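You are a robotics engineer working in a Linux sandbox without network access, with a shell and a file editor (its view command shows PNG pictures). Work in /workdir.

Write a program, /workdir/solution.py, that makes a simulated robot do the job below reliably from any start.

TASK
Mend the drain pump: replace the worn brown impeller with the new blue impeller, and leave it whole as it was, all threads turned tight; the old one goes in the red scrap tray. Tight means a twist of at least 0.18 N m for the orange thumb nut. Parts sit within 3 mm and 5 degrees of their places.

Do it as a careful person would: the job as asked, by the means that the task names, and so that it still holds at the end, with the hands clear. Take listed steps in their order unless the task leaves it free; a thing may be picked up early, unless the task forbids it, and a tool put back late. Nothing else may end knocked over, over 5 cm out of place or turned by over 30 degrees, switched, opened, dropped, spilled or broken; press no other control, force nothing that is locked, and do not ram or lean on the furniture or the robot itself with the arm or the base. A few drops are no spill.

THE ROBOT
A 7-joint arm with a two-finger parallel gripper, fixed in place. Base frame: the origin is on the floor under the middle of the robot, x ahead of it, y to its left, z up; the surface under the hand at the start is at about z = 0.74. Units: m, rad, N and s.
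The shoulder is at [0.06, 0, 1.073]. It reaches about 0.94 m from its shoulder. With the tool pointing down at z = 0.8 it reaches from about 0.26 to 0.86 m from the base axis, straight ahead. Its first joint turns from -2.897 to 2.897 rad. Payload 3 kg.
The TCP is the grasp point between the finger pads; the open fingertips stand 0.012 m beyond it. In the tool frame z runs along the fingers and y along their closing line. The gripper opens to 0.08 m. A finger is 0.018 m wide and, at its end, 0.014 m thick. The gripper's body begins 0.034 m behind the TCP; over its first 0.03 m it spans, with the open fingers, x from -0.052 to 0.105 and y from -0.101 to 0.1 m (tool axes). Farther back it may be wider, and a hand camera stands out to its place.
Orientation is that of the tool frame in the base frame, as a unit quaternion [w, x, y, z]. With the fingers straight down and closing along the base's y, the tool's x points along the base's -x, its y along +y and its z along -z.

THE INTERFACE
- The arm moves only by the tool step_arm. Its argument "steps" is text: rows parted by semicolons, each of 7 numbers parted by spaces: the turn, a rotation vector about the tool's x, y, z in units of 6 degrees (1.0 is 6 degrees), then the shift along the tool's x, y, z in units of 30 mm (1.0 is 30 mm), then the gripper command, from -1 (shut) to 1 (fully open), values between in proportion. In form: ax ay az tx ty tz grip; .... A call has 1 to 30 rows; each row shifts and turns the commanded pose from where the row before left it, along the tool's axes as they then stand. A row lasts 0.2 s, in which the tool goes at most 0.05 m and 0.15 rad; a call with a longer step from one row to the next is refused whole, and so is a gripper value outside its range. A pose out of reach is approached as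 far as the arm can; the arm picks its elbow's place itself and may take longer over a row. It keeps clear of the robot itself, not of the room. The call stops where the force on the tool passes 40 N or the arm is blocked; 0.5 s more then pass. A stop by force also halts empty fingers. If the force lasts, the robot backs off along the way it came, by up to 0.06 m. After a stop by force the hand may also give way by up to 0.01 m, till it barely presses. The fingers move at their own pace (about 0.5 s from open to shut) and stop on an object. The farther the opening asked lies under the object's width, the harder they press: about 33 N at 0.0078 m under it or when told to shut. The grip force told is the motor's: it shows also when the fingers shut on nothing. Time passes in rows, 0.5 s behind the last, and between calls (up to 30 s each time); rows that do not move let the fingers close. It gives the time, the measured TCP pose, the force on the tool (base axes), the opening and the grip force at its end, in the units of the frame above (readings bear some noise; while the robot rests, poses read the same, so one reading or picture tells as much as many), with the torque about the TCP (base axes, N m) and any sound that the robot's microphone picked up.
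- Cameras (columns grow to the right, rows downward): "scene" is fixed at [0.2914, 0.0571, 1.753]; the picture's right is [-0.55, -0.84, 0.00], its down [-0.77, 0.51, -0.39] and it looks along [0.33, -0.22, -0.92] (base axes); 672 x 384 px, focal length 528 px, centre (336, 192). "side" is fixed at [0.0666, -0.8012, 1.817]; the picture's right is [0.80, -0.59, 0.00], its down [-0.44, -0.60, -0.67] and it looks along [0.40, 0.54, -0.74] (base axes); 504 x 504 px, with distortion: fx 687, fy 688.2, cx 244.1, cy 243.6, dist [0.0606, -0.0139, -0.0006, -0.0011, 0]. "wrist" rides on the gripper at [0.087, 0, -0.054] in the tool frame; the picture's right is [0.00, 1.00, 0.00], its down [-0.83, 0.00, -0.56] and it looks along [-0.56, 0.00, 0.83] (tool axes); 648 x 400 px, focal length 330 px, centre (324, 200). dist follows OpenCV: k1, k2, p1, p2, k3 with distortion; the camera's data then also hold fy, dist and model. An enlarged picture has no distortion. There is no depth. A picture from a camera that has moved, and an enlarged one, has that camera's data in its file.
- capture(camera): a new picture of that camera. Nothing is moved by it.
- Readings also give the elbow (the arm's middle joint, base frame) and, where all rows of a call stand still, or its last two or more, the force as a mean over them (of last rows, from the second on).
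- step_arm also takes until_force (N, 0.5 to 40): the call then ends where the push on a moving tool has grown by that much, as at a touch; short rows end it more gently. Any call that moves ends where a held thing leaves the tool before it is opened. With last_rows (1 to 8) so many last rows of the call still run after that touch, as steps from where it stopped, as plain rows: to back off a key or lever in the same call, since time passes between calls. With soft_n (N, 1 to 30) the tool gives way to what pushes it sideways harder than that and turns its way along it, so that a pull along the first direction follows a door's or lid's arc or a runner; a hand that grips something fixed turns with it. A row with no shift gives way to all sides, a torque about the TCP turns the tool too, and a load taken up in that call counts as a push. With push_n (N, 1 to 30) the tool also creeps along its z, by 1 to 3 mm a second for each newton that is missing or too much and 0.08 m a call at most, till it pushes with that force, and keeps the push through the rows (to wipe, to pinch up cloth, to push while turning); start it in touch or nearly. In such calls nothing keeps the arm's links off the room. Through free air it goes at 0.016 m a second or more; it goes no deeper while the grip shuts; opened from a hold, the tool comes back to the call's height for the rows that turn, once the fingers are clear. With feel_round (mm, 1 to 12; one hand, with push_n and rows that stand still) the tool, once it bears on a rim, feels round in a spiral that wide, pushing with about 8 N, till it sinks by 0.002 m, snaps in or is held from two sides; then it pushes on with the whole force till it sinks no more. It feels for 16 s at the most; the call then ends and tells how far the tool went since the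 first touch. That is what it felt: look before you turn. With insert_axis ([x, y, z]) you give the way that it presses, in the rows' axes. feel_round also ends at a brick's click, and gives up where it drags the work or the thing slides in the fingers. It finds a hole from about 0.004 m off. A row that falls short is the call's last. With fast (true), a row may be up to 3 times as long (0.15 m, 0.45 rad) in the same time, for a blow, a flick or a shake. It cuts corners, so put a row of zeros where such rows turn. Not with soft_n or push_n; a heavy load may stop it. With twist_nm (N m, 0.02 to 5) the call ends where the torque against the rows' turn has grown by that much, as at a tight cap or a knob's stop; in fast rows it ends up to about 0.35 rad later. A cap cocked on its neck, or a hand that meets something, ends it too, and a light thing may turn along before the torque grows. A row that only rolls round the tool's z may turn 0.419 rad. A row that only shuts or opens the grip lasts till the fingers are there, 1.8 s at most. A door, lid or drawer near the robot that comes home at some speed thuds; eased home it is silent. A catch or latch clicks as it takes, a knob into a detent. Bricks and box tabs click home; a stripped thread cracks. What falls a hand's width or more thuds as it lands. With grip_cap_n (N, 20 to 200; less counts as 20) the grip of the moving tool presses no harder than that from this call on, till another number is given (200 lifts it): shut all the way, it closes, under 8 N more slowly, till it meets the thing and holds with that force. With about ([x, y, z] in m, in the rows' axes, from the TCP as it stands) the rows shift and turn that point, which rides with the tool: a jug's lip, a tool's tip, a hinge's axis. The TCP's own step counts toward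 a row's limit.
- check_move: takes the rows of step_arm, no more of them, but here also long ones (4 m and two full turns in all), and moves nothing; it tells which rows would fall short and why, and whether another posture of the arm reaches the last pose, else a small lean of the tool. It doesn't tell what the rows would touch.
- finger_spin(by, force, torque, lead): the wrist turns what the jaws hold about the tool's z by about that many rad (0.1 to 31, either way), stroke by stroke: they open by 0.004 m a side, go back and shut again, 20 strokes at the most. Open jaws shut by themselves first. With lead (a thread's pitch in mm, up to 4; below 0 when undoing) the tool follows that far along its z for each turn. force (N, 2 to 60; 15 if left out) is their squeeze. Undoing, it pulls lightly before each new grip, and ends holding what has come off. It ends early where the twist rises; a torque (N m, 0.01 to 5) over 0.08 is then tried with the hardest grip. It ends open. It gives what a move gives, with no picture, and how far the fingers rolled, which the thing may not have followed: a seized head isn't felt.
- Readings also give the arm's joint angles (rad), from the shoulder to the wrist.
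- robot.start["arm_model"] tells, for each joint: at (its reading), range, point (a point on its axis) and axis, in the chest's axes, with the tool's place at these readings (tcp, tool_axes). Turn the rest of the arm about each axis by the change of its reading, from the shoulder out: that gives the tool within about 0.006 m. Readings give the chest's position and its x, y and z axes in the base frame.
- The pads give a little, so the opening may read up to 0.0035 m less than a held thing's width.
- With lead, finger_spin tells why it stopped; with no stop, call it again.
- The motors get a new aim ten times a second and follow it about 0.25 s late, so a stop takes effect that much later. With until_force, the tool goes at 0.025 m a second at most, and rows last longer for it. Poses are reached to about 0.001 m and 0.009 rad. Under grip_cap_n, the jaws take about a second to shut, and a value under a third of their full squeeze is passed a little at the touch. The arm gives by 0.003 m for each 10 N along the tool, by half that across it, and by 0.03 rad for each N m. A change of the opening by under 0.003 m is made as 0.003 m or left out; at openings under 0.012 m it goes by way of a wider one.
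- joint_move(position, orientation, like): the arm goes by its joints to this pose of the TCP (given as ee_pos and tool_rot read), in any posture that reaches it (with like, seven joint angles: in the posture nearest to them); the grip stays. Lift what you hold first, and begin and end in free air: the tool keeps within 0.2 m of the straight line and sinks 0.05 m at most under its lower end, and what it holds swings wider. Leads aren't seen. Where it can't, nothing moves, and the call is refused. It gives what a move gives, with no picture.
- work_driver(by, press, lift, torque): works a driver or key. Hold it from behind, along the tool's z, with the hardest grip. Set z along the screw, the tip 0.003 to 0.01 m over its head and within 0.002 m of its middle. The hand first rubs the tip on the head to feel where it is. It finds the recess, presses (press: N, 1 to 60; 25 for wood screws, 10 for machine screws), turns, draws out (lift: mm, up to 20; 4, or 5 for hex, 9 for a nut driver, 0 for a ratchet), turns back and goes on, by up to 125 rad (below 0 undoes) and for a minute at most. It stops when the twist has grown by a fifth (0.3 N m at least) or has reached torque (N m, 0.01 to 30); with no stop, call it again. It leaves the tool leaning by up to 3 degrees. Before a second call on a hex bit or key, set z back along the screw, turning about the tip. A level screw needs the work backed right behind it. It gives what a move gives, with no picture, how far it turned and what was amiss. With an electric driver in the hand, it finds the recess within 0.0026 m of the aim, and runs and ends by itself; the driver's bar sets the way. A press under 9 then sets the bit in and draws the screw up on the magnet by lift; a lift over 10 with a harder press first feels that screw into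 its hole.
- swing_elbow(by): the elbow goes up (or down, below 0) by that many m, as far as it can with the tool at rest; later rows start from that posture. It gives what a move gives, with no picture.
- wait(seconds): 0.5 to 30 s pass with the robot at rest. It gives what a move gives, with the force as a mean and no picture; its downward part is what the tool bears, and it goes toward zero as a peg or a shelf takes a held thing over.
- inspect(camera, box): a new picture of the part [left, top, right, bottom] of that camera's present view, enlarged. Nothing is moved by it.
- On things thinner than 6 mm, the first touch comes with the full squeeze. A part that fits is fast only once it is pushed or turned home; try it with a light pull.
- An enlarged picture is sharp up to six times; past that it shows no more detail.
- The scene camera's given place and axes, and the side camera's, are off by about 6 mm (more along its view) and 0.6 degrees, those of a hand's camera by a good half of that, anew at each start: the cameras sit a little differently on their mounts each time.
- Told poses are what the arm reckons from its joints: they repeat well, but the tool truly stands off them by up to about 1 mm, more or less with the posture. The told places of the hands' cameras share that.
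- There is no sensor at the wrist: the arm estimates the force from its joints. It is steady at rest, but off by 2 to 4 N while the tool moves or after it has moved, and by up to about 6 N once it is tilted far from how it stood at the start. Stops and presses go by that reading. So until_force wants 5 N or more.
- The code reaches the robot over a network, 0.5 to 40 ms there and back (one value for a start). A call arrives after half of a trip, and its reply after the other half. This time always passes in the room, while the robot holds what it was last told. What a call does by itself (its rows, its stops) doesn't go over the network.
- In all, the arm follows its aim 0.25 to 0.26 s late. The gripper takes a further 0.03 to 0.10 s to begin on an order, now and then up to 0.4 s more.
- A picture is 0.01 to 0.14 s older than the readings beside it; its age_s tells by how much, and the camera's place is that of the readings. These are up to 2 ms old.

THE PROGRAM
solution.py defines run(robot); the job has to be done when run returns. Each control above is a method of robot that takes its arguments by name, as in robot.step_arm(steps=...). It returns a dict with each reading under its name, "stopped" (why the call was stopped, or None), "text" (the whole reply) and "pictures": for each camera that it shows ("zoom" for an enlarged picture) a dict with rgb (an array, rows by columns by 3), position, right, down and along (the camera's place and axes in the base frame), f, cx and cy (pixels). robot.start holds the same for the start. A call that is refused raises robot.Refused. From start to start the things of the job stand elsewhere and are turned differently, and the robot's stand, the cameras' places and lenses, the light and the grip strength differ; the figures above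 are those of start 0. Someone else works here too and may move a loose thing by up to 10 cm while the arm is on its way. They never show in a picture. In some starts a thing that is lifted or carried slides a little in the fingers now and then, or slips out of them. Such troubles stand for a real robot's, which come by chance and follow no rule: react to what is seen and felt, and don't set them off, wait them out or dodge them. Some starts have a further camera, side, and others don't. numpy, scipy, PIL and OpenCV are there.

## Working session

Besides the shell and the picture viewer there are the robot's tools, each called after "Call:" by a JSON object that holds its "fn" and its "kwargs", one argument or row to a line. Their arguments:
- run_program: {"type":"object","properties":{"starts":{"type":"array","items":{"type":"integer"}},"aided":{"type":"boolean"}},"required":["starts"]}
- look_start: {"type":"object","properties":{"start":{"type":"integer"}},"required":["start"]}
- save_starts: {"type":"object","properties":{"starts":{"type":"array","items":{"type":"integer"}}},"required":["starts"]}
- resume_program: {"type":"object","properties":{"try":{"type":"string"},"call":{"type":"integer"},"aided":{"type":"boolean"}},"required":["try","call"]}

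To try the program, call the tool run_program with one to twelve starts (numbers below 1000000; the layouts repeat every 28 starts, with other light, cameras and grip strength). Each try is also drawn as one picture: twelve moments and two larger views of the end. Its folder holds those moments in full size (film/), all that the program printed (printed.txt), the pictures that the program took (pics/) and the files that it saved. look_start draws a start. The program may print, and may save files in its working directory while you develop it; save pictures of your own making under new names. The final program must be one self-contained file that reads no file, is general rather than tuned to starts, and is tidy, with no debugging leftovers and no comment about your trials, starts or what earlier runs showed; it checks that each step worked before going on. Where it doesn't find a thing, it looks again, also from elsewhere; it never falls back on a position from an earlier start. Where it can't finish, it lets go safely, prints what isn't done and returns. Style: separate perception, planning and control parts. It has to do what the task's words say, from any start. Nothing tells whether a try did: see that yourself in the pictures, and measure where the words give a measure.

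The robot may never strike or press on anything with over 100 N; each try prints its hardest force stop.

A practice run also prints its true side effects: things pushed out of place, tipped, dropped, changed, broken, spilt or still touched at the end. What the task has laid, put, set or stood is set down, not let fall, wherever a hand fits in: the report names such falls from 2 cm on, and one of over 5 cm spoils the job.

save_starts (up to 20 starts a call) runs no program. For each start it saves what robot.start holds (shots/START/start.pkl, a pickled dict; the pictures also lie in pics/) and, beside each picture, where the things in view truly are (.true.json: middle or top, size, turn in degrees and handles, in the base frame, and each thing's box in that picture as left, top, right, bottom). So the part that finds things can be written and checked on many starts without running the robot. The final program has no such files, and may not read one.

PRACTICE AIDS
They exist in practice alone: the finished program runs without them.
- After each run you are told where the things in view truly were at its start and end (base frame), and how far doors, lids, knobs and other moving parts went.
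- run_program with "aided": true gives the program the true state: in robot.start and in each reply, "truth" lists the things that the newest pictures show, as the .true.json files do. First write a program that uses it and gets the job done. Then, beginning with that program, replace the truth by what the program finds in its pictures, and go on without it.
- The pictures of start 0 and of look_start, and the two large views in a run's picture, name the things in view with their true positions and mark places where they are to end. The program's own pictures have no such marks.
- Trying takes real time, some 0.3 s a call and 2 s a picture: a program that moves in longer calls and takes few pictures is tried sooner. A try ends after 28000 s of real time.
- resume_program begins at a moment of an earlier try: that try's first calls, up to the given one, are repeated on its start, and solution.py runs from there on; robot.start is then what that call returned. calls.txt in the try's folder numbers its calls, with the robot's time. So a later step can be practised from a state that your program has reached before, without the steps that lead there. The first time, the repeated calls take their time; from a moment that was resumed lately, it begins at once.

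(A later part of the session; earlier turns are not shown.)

```bash
cd /workdir && wc -l src/*.py && cat src/a_geometry.py src/b_models.py
```

```text
  252 src/a_geometry.py
  179 src/b_models.py
  546 src/c_perception.py
  287 src/d_planning.py
  257 src/e_control.py
  477 src/f_job.py
 1998 total
"""Replace the impeller of a drain pump.

The pump is taken apart (three thumb nuts, cover, seal ring, worn impeller) and
put together again round the new impeller. Every part is found by fitting a
model of its edges to pictures of the hand camera, both where it lies and in the
fingers, and every step is checked before the next one begins.

Sections: geometry, models, perception, planning, control, the job.
Units are m, rad, N and s; poses are 4 x 4 matrices in the base frame.
"""
import copy
from contextlib import suppress
from dataclasses import dataclass
from functools import cached_property
from typing import NamedTuple

import cv2
import numpy as np
from scipy import ndimage
from scipy.spatial.transform import Rotation

MM = 0.001
X, Y, UP = np.eye(3)
TABLE = 0.74


# =============================================================================
# Geometry
# =============================================================================

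def turn(rotvec):
    return Rotation.from_rotvec(rotvec).as_matrix()


def rotvec_of(matrix):
    return Rotation.from_matrix(matrix).as_rotvec()


def pose(position=(0, 0, 0), rotation=None):
    result = np.eye(4)
    result[:3, 3] = position
    if rotation is not None:
        result[:3, :3] = rotation
    return result


def spin(yaw):
    return pose(rotation=turn(yaw * UP))


def inverse(frame):
    return np.linalg.inv(frame)


def apply(frame, points):
    return np.asarray(points) @ frame[:3, :3].T + frame[:3, 3]


def origin(frame):
    return frame[:3, 3].copy()


def shifted(frame, shift):
    return pose(shift) @ frame


def turned(frame, rotvec, about):
    return pose(about, turn(rotvec)) @ pose(-about) @ frame


def at_height(point, height):
    return np.array([point[0], point[1], height])


def ray(angle):
    return np.array([np.cos(angle), np.sin(angle), 0.0])


def bearing(vector):
    return float(np.arctan2(vector[1], vector[0]))


def tilt_of(frame):
    return float(np.arccos(np.clip(frame[2, 2], -1, 1)))


def unit(vector):
    return vector / (np.linalg.norm(vector, axis=-1, keepdims=True) + 1e-12)


def wrap(angle, period=2 * np.pi):
    return (angle + period / 2) % period - period / 2


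def flat_distance(a, b):
    return float(np.hypot(a[0] - b[0], a[1] - b[1]))


def lattice(*axes):
    return np.stack(np.meshgrid(*axes, indexing="ij"), -1).reshape(-1, len(axes))


def spread(low, high, step):
    return np.linspace(low, high, int(np.ceil((high - low) / step - 1e-6)) + 1)


def hand_pose(position, yaw, lean=(0, 0, 0)):
    """Fingers down with the camera looking towards yaw, then leant by a level rotation vector."""
    return pose(position, turn(lean) @ turn(yaw * UP) @ np.diag([-1.0, 1.0, -1.0]))


def lean_of(hand):
    axis = np.cross(-UP, hand[:3, 2])
    return unit(axis) * np.arctan2(np.linalg.norm(axis), -hand[2, 2])


def lean_angle(hand):
    return float(np.linalg.norm(lean_of(hand)))


def yaw_of(hand):
    return bearing(turn(-lean_of(hand)) @ -hand[:3, 0])


def gap_between(a, b):
    """How far two poses are apart, as the distance of points 4 cm from their origins."""
    step = inverse(a) @ b
    return np.linalg.norm(np.r_[origin(step), 0.04 * rotvec_of(step[:3, :3])])


def _slab(start, step, low, high):
    step = np.where(np.abs(step) < 1e-12, 1e-12, step)
    a, b = (low - start) / step, (high - start) / step
    return np.minimum(a, b), np.maximum(a, b)


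def _line(a, b, spacing):
    count = max(2, int(np.linalg.norm(b - a) / spacing))
    share = (np.arange(count)[:, None] + 0.5) / count
    return a + share * (b - a), np.tile(unit(b - a), (count, 1))


def _circle(radius, height, spacing):
    angle = np.linspace(0, 2 * np.pi, max(12, int(2 * np.pi * radius / spacing)), endpoint=False)
    cos, sin = np.cos(angle), np.sin(angle)
    return np.c_[radius * cos, radius * sin, height + 0 * cos], np.c_[-sin, cos, 0 * cos]


class Solid:
    """A piece of a model. 'show' names those of its edges that pictures can be matched to."""

    SKIN = 0.2 * MM     # solids are shrunk by this much so as not to hide their own edges

    def __init__(self, show, colour):
        self.place, self.show, self.colour = np.eye(4), show.split(), colour


class Tube(Solid):
    """An upright cylinder, with or without a bore. Sizes are given in mm."""

    def __init__(self, radius, low, high, bore=0.0, x=0.0, show="top bottom sides", colour=None):
        super().__init__(show, colour)
        self.radius, self.low, self.high, self.bore = np.array([radius, low, high, bore]) * MM
        self.place = pose(x * MM * X)

    def edges(self, eye, spacing):
        for name, radius, height in (("top", self.radius, self.high), ("bottom", self.radius, self.low),
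                                     ("mouth", self.bore, self.high), ("outlet", self.bore, self.low)):
            if name in self.show:
                yield _circle(radius, height, spacing)
        distance = np.hypot(*eye[:2])
        if "sides" in self.show and distance > 1.5 * self.radius:
            for sign in (-1, 1):
                foot = self.radius * ray(bearing(eye) + sign * np.arccos(self.radius / distance))
                yield _line(foot + self.low * UP, foot + self.high * UP, spacing)

    def surface(self, spacing):
        radii = spread(self.bore, self.radius, spacing)
        heights = spread(self.low - self.SKIN, self.high + self.SKIN, spacing)
        circles = [(radius, height) for radius in (radii[1:] + radii[:-1]) / 2 for height in heights[[0, -1]]]
        circles += [(self.radius, height) for height in (heights[1:] + heights[:-1]) / 2]
        return np.concatenate([_circle(radius, height, spacing)[0] for radius, height in circles])

    @staticmethod
    def _chord(points, step, radius):
        a = np.sum(step[:, :2] ** 2, 1) + 1e-15
        b = np.sum(points[:, :2] * step[:, :2], 1)
        root = np.sqrt(np.maximum(b * b - a * (np.sum(points[:, :2] ** 2, 1) - radius ** 2), 0))
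        return (-b - root) / a, (-b + root) / a

    def hides(self, points, eye):
        step = eye - points
        enter, leave = _slab(points[:, 2], step[:, 2], self.low - self.SKIN / 4, self.high + self.SKIN / 4)
        near, far = self._chord(points, step, self.radius - self.SKIN)
        enter, leave = np.maximum(np.maximum(enter, near), 0), np.minimum(np.minimum(leave, far), 1)
        blocked = leave > enter
        if self.bore:
            near, far = self._chord(points, step, self.bore + self.SKIN)
            blocked &= (near > enter) | (far < leave)
        return blocked


class Box(Solid):
    """A box between two corners, given in mm."""

    def __init__(self, low, high, show="", colour=None):
        super().__init__(show, colour)
        self.low, self.high = np.minimum(low, high) * MM, np.maximum(low, high) * MM

    def edges(self, eye, spacing):
        (x0, y0, z0), (x1, y1, z1) = self.low, self.high
        corners = [(x0, y0), (x1, y0), (x1, y1), (x0, y1)]
        for name, height in (("top", z1), ("bottom", z0)):
            if name in self.show:
                for a, b in zip(corners, corners[1:] + corners[:1]):
                    yield _line(at_height(a, height), at_height(b, height), 1.5 * spacing)

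    def surface(self, spacing):
        low, high = self.low - self.SKIN, self.high + self.SKIN
        points = lattice(*[spread(a, b, spacing) for a, b in zip(low, high)])
        return points[np.any(np.isclose(points, low) | np.isclose(points, high), 1)]

    def hides(self, points, eye):
        skin = self.SKIN * np.array([1, 1, -0.25])
        enter, leave = _slab(points, eye - points, self.low + skin, self.high - skin)
        return np.minimum(leave.min(1), 1) > np.maximum(enter.max(1), 0)


def moved(solids, frame):
    copies = [copy.copy(solid) for solid in solids]
    for solid in copies:
        solid.place = frame @ solid.place
    return copies


def around(solids, angles):
    return [solid for angle in angles for solid in moved(solids, spin(angle))]


def surface_of(solids, spacing):
    return np.concatenate([apply(solid.place, solid.surface(spacing)) for solid in solids])


def hidden_by(solids, points, eye):
    """Which of the points the solids hide from the eye. A seam between two solids counts as hidden."""
    hidden = np.zeros(len(points), bool)
    for solid in solids:
        back = inverse(solid.place)
        hidden |= solid.hides(apply(back, points), apply(back, eye))
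    return hidden


# =============================================================================
# Models
# =============================================================================

STUD_ANGLES = np.radians([90, 210, 330])
STUD_CIRCLE = 52 * MM
STUD_TIP = 101 * MM
EAR_WIDTH = 21 * MM
PUMP_TOP = 125 * MM
TRAY_FLOOR, TRAY_HEIGHT = 4 * MM, 31 * MM
SUPPORTS = np.array([0, TRAY_FLOOR, 8 * MM])     # heights of the table, a tray's floor and the base plate
TRAY_INSIDE = np.array([128, 108]) * MM

PUMP_BODY = [
    Box((-80, -65, 0), (80, 65, 8), "top"),                         # base plate
    Box((-17.4, -55.4, 10), (17.4, -30, 39), "top"),                # coil
    Box((-14, -52, 38), (14, -36, 39), colour="red"),
    Box((-24, -29, 8), (24, 24, 38)),                               # motor
    Tube(34, 50, 56.6, show="bottom"),                              # flange
    Tube(30.9, 56.6, 78.4, 25.2, show="top mouth sides"),           # housing
    Box((25, -11, 54), (78, 11, 76)),                               # outlet
] + around([
    Tube(4.9, 8, 50, x=52, show="sides"),                           # leg
    Tube(7.5, 50, 87, x=52),                                        # post
    Tube(2.7, 87, 101, x=52, show="top sides"),                     # stud
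    Box((28, -2, 52), (46, 2, 72)),                                 # web
], STUD_ANGLES)

TRAY_WALLS = around([Box((64, -57, -4), (67, 57, 27)), Box((-67, 54, -4), (67, 57, 27))], [0, np.pi])


@dataclass(frozen=True, eq=False)
class Part:
    """A kind of loose part. Its frame is at the middle of its foot, with z along its axis."""
    name: str
    colour: str
    solids: list
    radius: float
    height: float
    symmetry: int       # it looks the same so many times in a turn; 0 if it is round
    seat: float         # height of its foot above the table when it is fitted
    entry: float        # height at which its foot meets the pump when it is lowered
    grip: float         # height of the TCP above its foot
    waist: float        # height of the middle of the cylinder by which it is gripped
    width: float        # of that cylinder
    opening: float      # of the jaws round it
    squeeze: float      # opening asked for to hold it
    give: float = 0.0   # how much narrower it may be in the jaws

    @property
    def middle(self):
        return 0.45 * self.height * UP

    @property
    def core(self):
        """The solids that are round about its axis."""
        return [solid for solid in self.solids if isinstance(solid, Tube) and not origin(solid.place).any()]


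def impeller(name, colour):
    solids = [Tube(22, 0, 2.5, show="top bottom", colour=colour),
              Tube(7, 2.5, 33.7, show="top sides", colour=colour)]
    solids += around([Box((6, -1.25, 2.5), (21.5, 1.25, 12.3), "top")], np.arange(4) * np.pi / 2)
    return Part(name, colour, solids, radius=0.022, height=0.034, symmetry=4, seat=0.0575, entry=0.079,
                grip=0.0355, waist=0.027, width=0.014, opening=0.026, squeeze=0.0)


WORN = impeller("worn impeller", "brown")
SPARE = impeller("new impeller", "blue")
RING = Part("seal ring", "black",
            [Tube(28.8, 6, 15, 14.9, show="top bottom sides mouth", colour="black"),
             Tube(24.3, 0, 6, 14.9, show="outlet")],
            radius=0.029, height=0.015, symmetry=0, seat=0.072, entry=0.079,
            grip=0.0205, waist=0.0105, width=0.0576, opening=0.070, squeeze=0.042, give=0.016)
COVER = Part("cover", "grey",
             [Tube(33, 0, 5, 10.25, show="top bottom", colour="grey"),
              Tube(14, 5, 38, 10.25, show="top sides mouth", colour="grey")]
             + around([Tube(10.5, 0, 5, 3.7, x=52, show="top bottom mouth outlet", colour="grey"),
                       Box((30, -8, 0), (46, 8, 5), "top")], STUD_ANGLES),
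             radius=0.063, height=0.038, symmetry=3, seat=0.087, entry=STUD_TIP,
             grip=0.026, waist=0.026, width=0.028, opening=0.045, squeeze=0.0, give=0.007)
NUT = Part("thumb nut", "orange",
           [Tube(12.63, 5.85, 14.9, 3.16, show="top bottom", colour="orange"),
            Tube(11.73, 14.9, 16, 3.16, show="top mouth", colour="orange"),
            Tube(6.9, 0, 5.85, 3.16, show="bottom")],
           radius=0.013, height=0.016, symmetry=0, seat=0.0924, entry=STUD_TIP,
           grip=0.018, waist=0.011, width=0.0253, opening=0.033, squeeze=0.0)

THREAD_PITCH = 1 * MM
THREAD_LENGTH = 6 * MM      # a nut that is off its thread stands so high on the stud's plain end


def finger_solids(gap):
    """The fingers in the tool frame."""
    inner = gap / 2 / MM
    return [solid for side in (-1, 1) for solid in (
        Box((-9.5, side * (inner + 0.5), -12), (9.5, side * (inner + 16), 12)),
        Box((-11, side * (inner + 3), -34), (11, side * (inner + 28), -6)))]


FINGERTIP = 12 * MM     # beyond the TCP
PALM = [Box((-52, -101, -64), (52, 101, -32)), Box((52, -32, -84), (109, 32, -32))]
NECK = [Tube(52, -250, -64)]


@dataclass(eq=False)
class Item:
    """One loose part and what is known of it."""
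    part: Part
    seat: np.ndarray            # its place in the pump's frame
    fitted: bool = True
    height: float = 0.0         # above its seat, while it is fitted
    frame: np.ndarray = None    # where it was last seen; None if it has to be sought
    near: np.ndarray = None     # where it went missing
    grip: np.ndarray = None     # its place in the tool frame when it was last held

    @property
    def name(self):
        return self.part.name

    @property
    def middle(self):
        return apply(self.frame, self.part.middle)

    def solids(self, frame=None):
        return moved(self.part.solids, self.frame if frame is None else frame)


class Work:
    """What is known of the things on the table."""

    def __init__(self):
        self.nuts = [Item(NUT, pose(STUD_CIRCLE * ray(angle) + NUT.seat * UP)) for angle in STUD_ANGLES]
        self.cover, self.ring, self.worn = (Item(part, pose(part.seat * UP)) for part in (COVER, RING, WORN))
        self.spare = Item(SPARE, pose(SPARE.seat * UP), fitted=False)
        self.items = self.nuts + [self.cover, self.ring, self.worn, self.spare]
        self.pump = self.tray = self.held = None

    def seat(self, item):
        return self.pump @ item.seat

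    def fitted_solids(self, parts=(NUT, COVER, RING, WORN, SPARE), but=None):
        """The fitted parts of these kinds, in the pump's frame."""
        return [solid for item in self.items if item.fitted and item.part in parts and item is not but
                for solid in item.solids(shifted(item.seat, item.height * UP))]

    def pump_model(self):
        return PUMP_BODY + self.fitted_solids((NUT, COVER, RING))

    def loose(self, but=None):
        return [item for item in self.items
                if not item.fitted and item.frame is not None and item not in (but, self.held)]

    def loose_solids(self, but=None):
        return [solid for item in self.loose(but) for solid in item.solids()]

    def load_solids(self, hand):
        return self.held.solids(hand @ self.held.grip) if self.held else []

    def surroundings(self, item):
        """All known solids but those of one item."""
        tray = [] if self.tray is None else moved(TRAY_WALLS, self.tray)
        return moved(PUMP_BODY + self.fitted_solids(but=item), self.pump) + self.loose_solids(but=item) + tray

    def twins(self, item):
        """Middles of the other items of the same kind."""
        return [apply(self.seat(other), other.part.middle) if other.fitted else other.middle for other in self.items
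                if other.part is item.part and other is not item and (other.fitted or other.frame is not None)]

    def lose(self, item, near):
        item.fitted, item.frame, item.near = False, None, near
        if self.held is item:
            self.held = None

    def in_tray(self, item):
        x, y, z = apply(inverse(self.tray), item.middle)
        return bool(np.all(np.abs([x, y]) < TRAY_INSIDE / 2 - 0.012) and z < 0.022)
```

```bash
cd /workdir && cat src/f_job.py
```

```text
# =============================================================================
# The job
# =============================================================================

TIGHT = 0.27                # twist to be read; the task asks for 0.18, and the reading is rough
TIGHTENING_GRIP = 35        # at this force the pads slip on a nut before its thread can come to harm
RUNNING_SQUEEZE = 0.021     # opening asked for on a nut that turns freely
HOME = 2 * MM               # a part that is seen no higher than this above its seat is down
LEAD = THREAD_PITCH * STROKE / (2 * np.pi)


class Repair:
    """The steps of the job. Each checks its result, and can be begun again after a Setback."""

    def __init__(self, robot):
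        self.robot, self.work, self.bench = robot, Work(), None
        self.arm = Arm(robot)
        self.eyes = Eyes(robot, self.arm)

    # ---- looking -------------------------------------------------------------

    def look_from(self, hand, *box):
        """A picture from a pose, or from as near to it as the arm gets."""
        with suppress(OutOfReach):
            self.arm.travel(hand)
        return self.eyes.look(*box)

    def search(self, what, near, spot):
        """Look from one lookout after another until spot(view) gives something."""
        for hand in lookouts(near):
            found = spot(self.look_from(hand))
            if found is not None:
                return found
        raise Setback(f"the {what} was not found")

    def find_pump(self, near):
        work = self.work
        nuts = [nut for nut in work.nuts if nut.fitted]
        work.pump = self.search("pump", near, lambda view: spot_pump(view, work.pump_model(), nuts))

    def check_pump(self, view):
        if not see_pump(self.work, view):
            self.find_pump(origin(self.work.pump))
            raise Setback("the pump was not where it had been")

    def look_at(self, item):
        return self.eyes.look(item.middle, item.part.radius + 0.03)

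    def leads(self, view, item, near):
        """Places within reach at which a picture may show an item, the nearest first."""
        return sorted(filter(in_front, candidates(self.work, view, item)), key=lambda point: flat_distance(point, near))

    def spot_upright(self, view, item):
        """An upright item anywhere in a picture: patches of its colour are enlarged and tried one by one."""
        for point in self.leads(view, item, origin(self.work.pump))[:6]:
            if see_standing(self.work, self.eyes.look(point, item.part.radius + 0.03), item, point):
                return

    def examine(self, item, near):
        """Look at a place from four sides; returns whether the item lies there, in whatever pose."""
        centre = at_height(near, TABLE + 0.04)
        views = [self.look_from(hand, centre, SEARCH_SPAN + 0.02) for hand in views_round(centre)]
        return see_anywhere(self.work, views, item, centre)

    def search_afield(self, item, near):
        """Examine each new patch of an item's colour that the lookouts show."""
        examined = [near]

        def spot(view):
            for point in self.leads(view, item, near)[:2]:
                if len(examined) < 6 and all(flat_distance(point, place) > 0.08 for place in examined):
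                    examined.append(point)
                    if self.examine(item, point):
                        return item.frame
            return None

        self.search(item.name, near, spot)

    def look_at_seat(self, item, yaw):
        """Whether an item is on its seat, seen from above it."""
        self.arm.hover(hand_pose(origin(self.work.seat(item)), yaw))
        view = self.eyes.look(origin(self.work.pump) + 0.09 * UP, 0.09)
        self.check_pump(view)
        return see_seated(self.work, view, item)

    def check_seated(self, item, yaw):
        if not self.look_at_seat(item, yaw):
            self.work.lose(item, origin(self.work.seat(item)))
            raise Setback(f"the {item.name} is not on its seat")

    def locate(self, item):
        """Find an item if it is missing: where it was lost, back on its seat, or farther afield."""
        work = self.work
        if item.fitted or item.frame is not None:
            return
        near, seat = item.near, origin(work.seat(item))
        found = self.examine(item, near)
        at_seat = np.linalg.norm(origin(item.frame) - seat) < 0.01 if found else flat_distance(near, seat) < 0.04
        if not (at_seat and self.look_at_seat(item, yaw_between_studs(work.pump)) or found):
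            self.search_afield(item, near)

    def find_tray(self):
        work, tray = self.work, None
        near = origin(work.pump if work.tray is None else work.tray)
        if work.tray is not None:
            tray = scrap_tray(self.look_from(facing(near, height=CRUISE + 0.06)))
        work.tray = self.search("scrap tray", near, scrap_tray) if tray is None else tray

    def calibrate_camera(self):
        work = self.work
        self.eyes.correction, self.eyes.wood = np.eye(4), wood_colour(self.eyes.look(), origin(work.pump))
        views = [self.look_from(hand, origin(work.pump) + 0.1 * UP, 0.08) for hand in calibration_poses(work.pump)]
        correction, pump = calibrate(views, work.pump_model(), work.pump)
        if not all(judge([view], work.pump_model(), pump, []).edges > 0.7 for view in views):
            raise Setback("the views of the pump do not agree")
        self.eyes.correction, work.pump = correction, pump

    def map_table(self):
        work = self.work
        self.bench = Bench(origin(work.pump))
        middle = origin(work.pump) - 0.08 * ray(heading(origin(work.pump)))
        for turn_by in (2.9, 1.5, 0, -1.5):
            view = self.look_from(within_reach(hand_pose(at_height(middle, LOOKOUT), heading(middle) + turn_by)))
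            self.bench.add(view)
            if work.tray is None:
                work.tray = scrap_tray(view)
            if work.spare.frame is None:
                self.spot_upright(view, work.spare)

    def survey(self):
        scene = View(self.arm.call(self.robot.capture, camera="scene")["pictures"]["scene"])
        hint = spot_pump(scene, self.work.pump_model(), self.work.nuts)
        self.find_pump(scene.ground(scene.centre, TABLE) if hint is None else origin(hint))
        self.calibrate_camera()
        self.map_table()
        if self.work.spare.frame is None:
            self.search_afield(self.work.spare, origin(self.work.pump))

    # ---- taking hold ---------------------------------------------------------

    def straddle(self, hand, opening, start=TABLE):
        """Bring the open fingers to a pose: gently from a height on, and the last of the way along their length."""
        self.arm.open(opening)
        short = shifted(hand, -(0.028 + 0.03 * lean_angle(hand)) * hand[:3, 2])
        self.arm.move(raised_to(short, max(start, short[2, 3])), step=0.03)
        if self.arm.lower(short, 8) > 6 * MM or self.arm.lower(hand, 8) > 2 * MM:
            raise Setback("the fingers met something on their way down")

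    def reach_fitted(self, item, yaw):
        """Put the open fingers round an item on the pump."""
        work, part = self.work, item.part
        self.check_seated(item, yaw)
        self.straddle(hand_pose(origin(item.frame) + part.grip * UP, yaw), part.opening)
        if not see_between_fingers(work, self.eyes.look(), item):
            raise Setback(f"the {item.name} is not between the fingers")
        self.arm.settle(hand_pose(origin(item.frame) + part.grip * UP, yaw))

    def plan_grip(self, item):
        """The hand's pose on a loose item, and the opening to get there with."""
        for width, depth, holds in holds_on(item.part):
            ways = grips_of(item, width, depth, holds)
            for opening in (width + 0.016, width + 0.008):
                hand = self.bench.clearest(ways, opening, self.work.surroundings(item), item.solids())
                if hand is not None:
                    return hand, opening
        self.work.lose(item, item.middle)
        raise Setback(f"there is no way to take the {item.name}")

    def reach_loose(self, item):
        """Put the open fingers round an item that is not on its seat."""
        work, arm = self.work, self.arm
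        arm.hover(hand_pose(item.middle, yaw_of(self.plan_grip(item)[0])))
        at_pump = flat_distance(item.middle, origin(work.pump)) < 0.16
        if at_pump:
            see_pump(work, self.eyes.look())
        above = self.look_at(item)
        if not see_loose(work, above, item, 0.015):
            work.lose(item, item.middle)
            raise Setback(f"the {item.name} is not where it was")
        hand, opening = self.plan_grip(item)
        hold = inverse(item.frame) @ hand
        if gap_between(raised_to(hand, arm.height), arm.pose) > 0.003:
            arm.hover(hand)
        self.straddle(hand, opening, TABLE + PUMP_TOP if at_pump else TABLE)
        if not see_on_approach(work, above, self.eyes.look(), item) or gap_between(item.frame @ hold, hand) > 0.008:
            work.lose(item, item.middle)
            raise Setback(f"the {item.name} is not between the fingers")
        arm.settle(item.frame @ hold)

    def lift(self, item):
        """Close the fingers on an item and lift it gently."""
        work, arm = self.work, self.arm
        arm.grasp(item.part)
        start, fitted = arm.pose, item.fitted
        work.held, item.fitted, item.grip = item, False, inverse(start) @ item.frame
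        if arm.move(shifted(start, 0.008 * UP), step=0.002, until_force=7):
            arm.move(start)
            arm.open(arm.opening_round(item.part))
            work.held, item.fitted = None, fitted
            raise Setback(f"the {item.name} does not come off")
        arm.move(shifted(start, 0.028 * UP), step=0.025)

    def hold(self, item):
        """Have an item in the fingers, above the pump's height."""
        if self.work.held is not item:
            self.locate(item)
            if not item.fitted:
                self.reach_loose(item)
            elif item.part is NUT:
                self.unscrew(item)
            else:
                self.reach_fitted(item, yaw_between_studs(self.work.pump))
            self.lift(item)
        self.arm.rise()

    def hold_straight(self, item):
        """Have an item in the fingers as it is needed for fitting; if it lay otherwise, it is stood up first."""
        for _ in range(6):
            self.hold(item)
            if see_load(self.work, self.eyes.look()) and sits_well(item):
                return
            self.park(item)
        raise Setback(f"the {item.name} cannot be stood upright")

    # ---- putting down --------------------------------------------------------

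    def release(self):
        item, self.work.held = self.work.held, None
        self.arm.open(self.arm.opening_round(item.part))
        self.arm.move(shifted(self.arm.pose, 0.03 * UP), step=0.015)

    def plan_setting(self, places):
        """The first of the places that the held item can be put on, and the hand's pose there."""
        item = self.work.held
        opening = self.arm.opening_round(item.part)
        for place in places:
            hand = self.bench.clearest(settings_of(item, place), opening, self.work.surroundings(item))
            if hand is not None:
                return place, hand
            self.bench.strike_out(place, 0.01)
        raise Setback(f"there is no room to set the {item.name} down")

    def set_down(self, places, ground):
        """Put the held item, as upright as can be, on a place that shows the colour of the ground."""
        work, arm, item = self.work, self.arm, self.work.held
        see_load(work, self.eyes.look())
        place, hand = self.plan_setting(places)
        goal = origin(hand @ item.grip)
        arm.hover(hand)
        view = self.eyes.look()
        seen = see_load(work, view)
        blockers = work.load_solids(view.hand) + work.surroundings(item)
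        if ground_share(view, place, item.part.radius + 0.006, ground, blockers) < 0.8:
            self.bench.strike_out(place, item.part.radius)
            raise Setback(f"the place for the {item.name} is taken")
        hand = shifted(hand, goal - origin(hand @ item.grip))
        arm.move(shifted(hand, (0.018 if seen else 0.05) * UP), step=0.03)
        if arm.lower(hand, 5, slack=0.003) > 0.012 and seen:
            self.bench.strike_out(place, item.part.radius)
            raise Setback(f"the {item.name} met something on its way down")
        lying = arm.pose @ item.grip
        item.frame = pose(at_height(origin(lying), place[2])) @ spin(bearing(lying[:3, 0]))
        self.release()
        arm.rise(arm.height + 0.05)
        if tilt_of(lying) > 0.5 or not see_loose(work, self.look_at(item), item, 0.012):
            work.lose(item, place)
            self.locate(item)

    def park(self, item):
        self.hold(item)
        place = self.bench.parking(item.part, self.work.pump, self.work.loose())
        if place is None:
            raise Setback(f"there is no free place for the {item.name}")
        self.set_down([place], "wood")

    def scrap(self, item):
        self.hold(item)
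        self.find_tray()
        self.set_down(places_in_tray(self.work.tray), "red")
        if not self.work.in_tray(item):
            raise Setback(f"the {item.name} is not in the scrap tray")

    def check_scrap(self, item):
        if self.work.held is None and item.frame is not None:
            self.find_tray()
            if not see_loose(self.work, self.look_at(item), item, 0.015):
                self.work.lose(item, origin(self.work.tray))
        self.locate(item)
        if self.work.held or not self.work.in_tray(item):
            self.scrap(item)

    # ---- fitting -------------------------------------------------------------

    def aim(self, item, yaw, height):
        """Look at the load and the pump; returns the pose that has the load at a height over its seat."""
        view = self.eyes.look()
        if not see_load(self.work, view) or not sits_well(item):
            raise Setback(f"the {item.name} has slid in the fingers")
        self.check_pump(view)
        return hand_over_seat(self.work.seat(item), item, yaw, height)

    def insert(self, item):
        """Put an item on its seat; a nut as far as it goes without turning."""
        work, arm, part = self.work, self.arm, item.part
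        self.hold_straight(item)
        yaw = yaw_facing_in(work.pump, origin(work.seat(item))) if part is NUT else yaw_between_studs(work.pump)
        arm.hover(hand_over_seat(work.seat(item), item, yaw, part.entry))
        arm.move(self.aim(item, yaw, part.entry + 0.012), step=0.015)
        arm.settle(self.aim(item, yaw, part.entry + 0.0025))
        rest = THREAD_LENGTH if part is NUT else 0.0
        down = hand_over_seat(work.seat(item), item, yaw, part.seat + rest)
        margin = min((part.entry - part.seat - rest) / 2 + 0.2 * MM, 3 * MM)
        if arm.lower(down, 5, slack=0.002) > margin:
            arm.feel_for_hole()
        if arm.height > down[2, 3] + margin:
            arm.move(shifted(arm.pose, 0.025 * UP), step=0.005)
            self.park(item)
            raise Setback(f"the {item.name} did not go down on its seat")
        item.fitted, item.height = True, rest
        self.release()

    def fit(self, item):
        self.locate(item)
        if not item.fitted or item.height > HOME:
            self.insert(item)
        self.check_seated(item, yaw_between_studs(self.work.pump))
        if item.height > HOME:
            raise Setback(f"the {item.name} stands too high")

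    # ---- nuts ----------------------------------------------------------------

    def reach_nut(self, nut):
        """Put the open fingers round a nut on its stud; returns the yaw at the middle of a stroke."""
        yaw = yaw_for_turning(self.work.pump, origin(self.work.seat(nut)))
        self.reach_fitted(nut, yaw)
        return yaw

    def stroke(self, yaw, way, lead=LEAD, squeeze=RUNNING_SQUEEZE, **options):
        """Take a new grip and turn a nut so many strokes down, or up if below 0."""
        self.arm.regrip(yaw + way * STROKE / 2, squeeze, TIGHTENING_GRIP if way > 0 else 200)
        self.arm.send(self.arm.roll_rows(way * STROKE, way * lead), **options)

    def follow_nut(self, nut, yaw):
        """See between the fingers how high a nut has got, and bring the hand level with it."""
        work, arm = self.work, self.arm
        arm.send(arm.roll_back(yaw))
        work.pump = shifted(work.pump, at_height(origin(arm.pose) - origin(work.seat(nut)), 0))
        if not see_seated(work, self.eyes.look(), nut):
            raise Setback("the nut is not between the fingers")
        arm.settle(hand_pose(origin(nut.frame) + NUT.grip * UP, yaw))

    def unscrew(self, nut):
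        yaw = self.reach_nut(nut)
        for _ in range(4):
            if nut.height > THREAD_LENGTH - HOME:
                break
            for count in range(int(np.ceil((THREAD_LENGTH - nut.height) / LEAD))):
                self.stroke(yaw, -1, squeeze=NUT.squeeze if count < 2 else RUNNING_SQUEEZE)
            self.follow_nut(nut, yaw)
        else:
            raise Setback("the nut does not come up its thread")
        for _ in range(4 + max(1, round((THREAD_LENGTH - nut.height) / LEAD))):
            self.stroke(yaw, -1, lead=0.0)
        self.follow_nut(nut, yaw)

    def screw_on(self, nut):
        """Put a nut on its stud and run it down to the cover, without clamping that yet."""
        self.locate(nut)
        if not nut.fitted or nut.height > THREAD_LENGTH + HOME:
            self.insert(nut)
        yaw = self.reach_nut(nut)
        for _ in range(5):
            if nut.height < HOME:
                return self.arm.rise()
            way_to_go = THREAD_LENGTH if nut.height > THREAD_LENGTH - HOME else nut.height - 0.5 * MM
            for _ in range(round(way_to_go / LEAD)):
                self.stroke(yaw, 1)
            self.follow_nut(nut, yaw)
        raise Setback("the nut does not run down its thread")

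    def holds_twist(self, yaw):
        """Measure the twist on a nut in small steps, against the readings of the same roll in the air."""
        arm = self.arm
        arm.send(arm.roll_back(yaw + STROKE / 2))
        idle = np.mean([arm.twist_after(STROKE / 12) for _ in range(8)])
        arm.regrip(yaw + STROKE / 2, NUT.squeeze, TIGHTENING_GRIP)
        twists = []
        while len(twists) < 24:
            twists.append(arm.twist_after(STROKE / 32) - idle)
            if len(twists) >= 3 and np.mean(twists[-3:]) > TIGHT:
                return True
        return False

    def nip_up(self, nut):
        """Turn a nut on a little; returns whether it is tight after that."""
        self.locate(nut)
        if not nut.fitted or nut.height > HOME:
            self.screw_on(nut)
        yaw = self.reach_nut(nut)
        self.stroke(yaw, 0.5, lead=0.0, squeeze=NUT.squeeze, twist_nm=0.32)
        tight = self.holds_twist(yaw)
        self.arm.send(self.arm.roll_back(yaw))
        self.check_seated(nut, yaw)
        return tight and nut.height < HOME

    def tighten(self):
        """Go round the nuts until all are tight twice over, for tightening one may ease the others."""
        tight_in_a_row = 0
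        for nut in self.work.nuts * 10:
            tight_in_a_row = tight_in_a_row + 1 if self.nip_up(nut) else 0
            if tight_in_a_row == 2 * len(self.work.nuts):
                return
        raise Setback("the nuts do not get tight")

    # ---- the whole -----------------------------------------------------------

    def steps(self):
        work = self.work
        yield "bring the arm to the table", self.arm.come_to_front, ()
        yield "find the pump", self.survey, ()
        for number, nut in enumerate(work.nuts, 1):
            yield f"take off nut {number}", self.park, (nut,)
        yield "take off the cover", self.park, (work.cover,)
        yield "take out the seal ring", self.park, (work.ring,)
        yield "put the worn impeller in the scrap tray", self.scrap, (work.worn,)
        yield "fit the new impeller", self.fit, (work.spare,)
        yield "fit the seal ring", self.fit, (work.ring,)
        yield "fit the cover", self.fit, (work.cover,)
        for number, nut in enumerate(work.nuts, 1):
            yield f"screw on nut {number}", self.screw_on, (nut,)
        yield "tighten the nuts", self.tighten, ()
        yield "see that the worn impeller still lies in the scrap tray", self.check_scrap, (work.worn,)

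    def back_off(self):
        """Note a load that is gone, let go of all but a load, and lift the hand."""
        work, arm = self.work, self.arm
        if self.bench:
            self.bench.shun_last_choice()
        if work.held and not arm.holding:
            work.lose(work.held, origin(arm.pose))
        if not work.held:
            arm.open(max(arm.asked, arm.gap + 0.008 * arm.holding, 0.015))
        arm.rise()

    def persist(self, step, arguments=(), tries=10):
        """Do a step, beginning it again after a setback; returns the last setback if it never worked."""
        trouble = None
        for _ in range(tries):
            try:
                if trouble:
                    self.back_off()
                step(*arguments)
                return None
            except Setback as setback:
                trouble = setback
        return trouble

    def withdraw(self):
        """Set down what is still held and lift the hand clear."""
        self.persist(self.back_off, tries=2)
        if self.work.held:
            self.persist(self.park, (self.work.held,), tries=3)
        self.persist(self.back_off, tries=2)
        self.persist(self.arm.rise, (CRUISE + 0.05,), tries=2)


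def run(robot):
    repair = Repair(robot)
    steps = list(repair.steps())
    for index, (_, step, arguments) in enumerate(steps):
        trouble = repair.persist(step, arguments)
        if trouble:
            repair.withdraw()
            print(f"Stopped: {trouble}. Not done: " + "; ".join(name for name, _, _ in steps[index:]) + ".")
            return
    repair.withdraw()
    print("The impeller is replaced, the nuts are tight and the worn impeller is in the scrap tray.")
```

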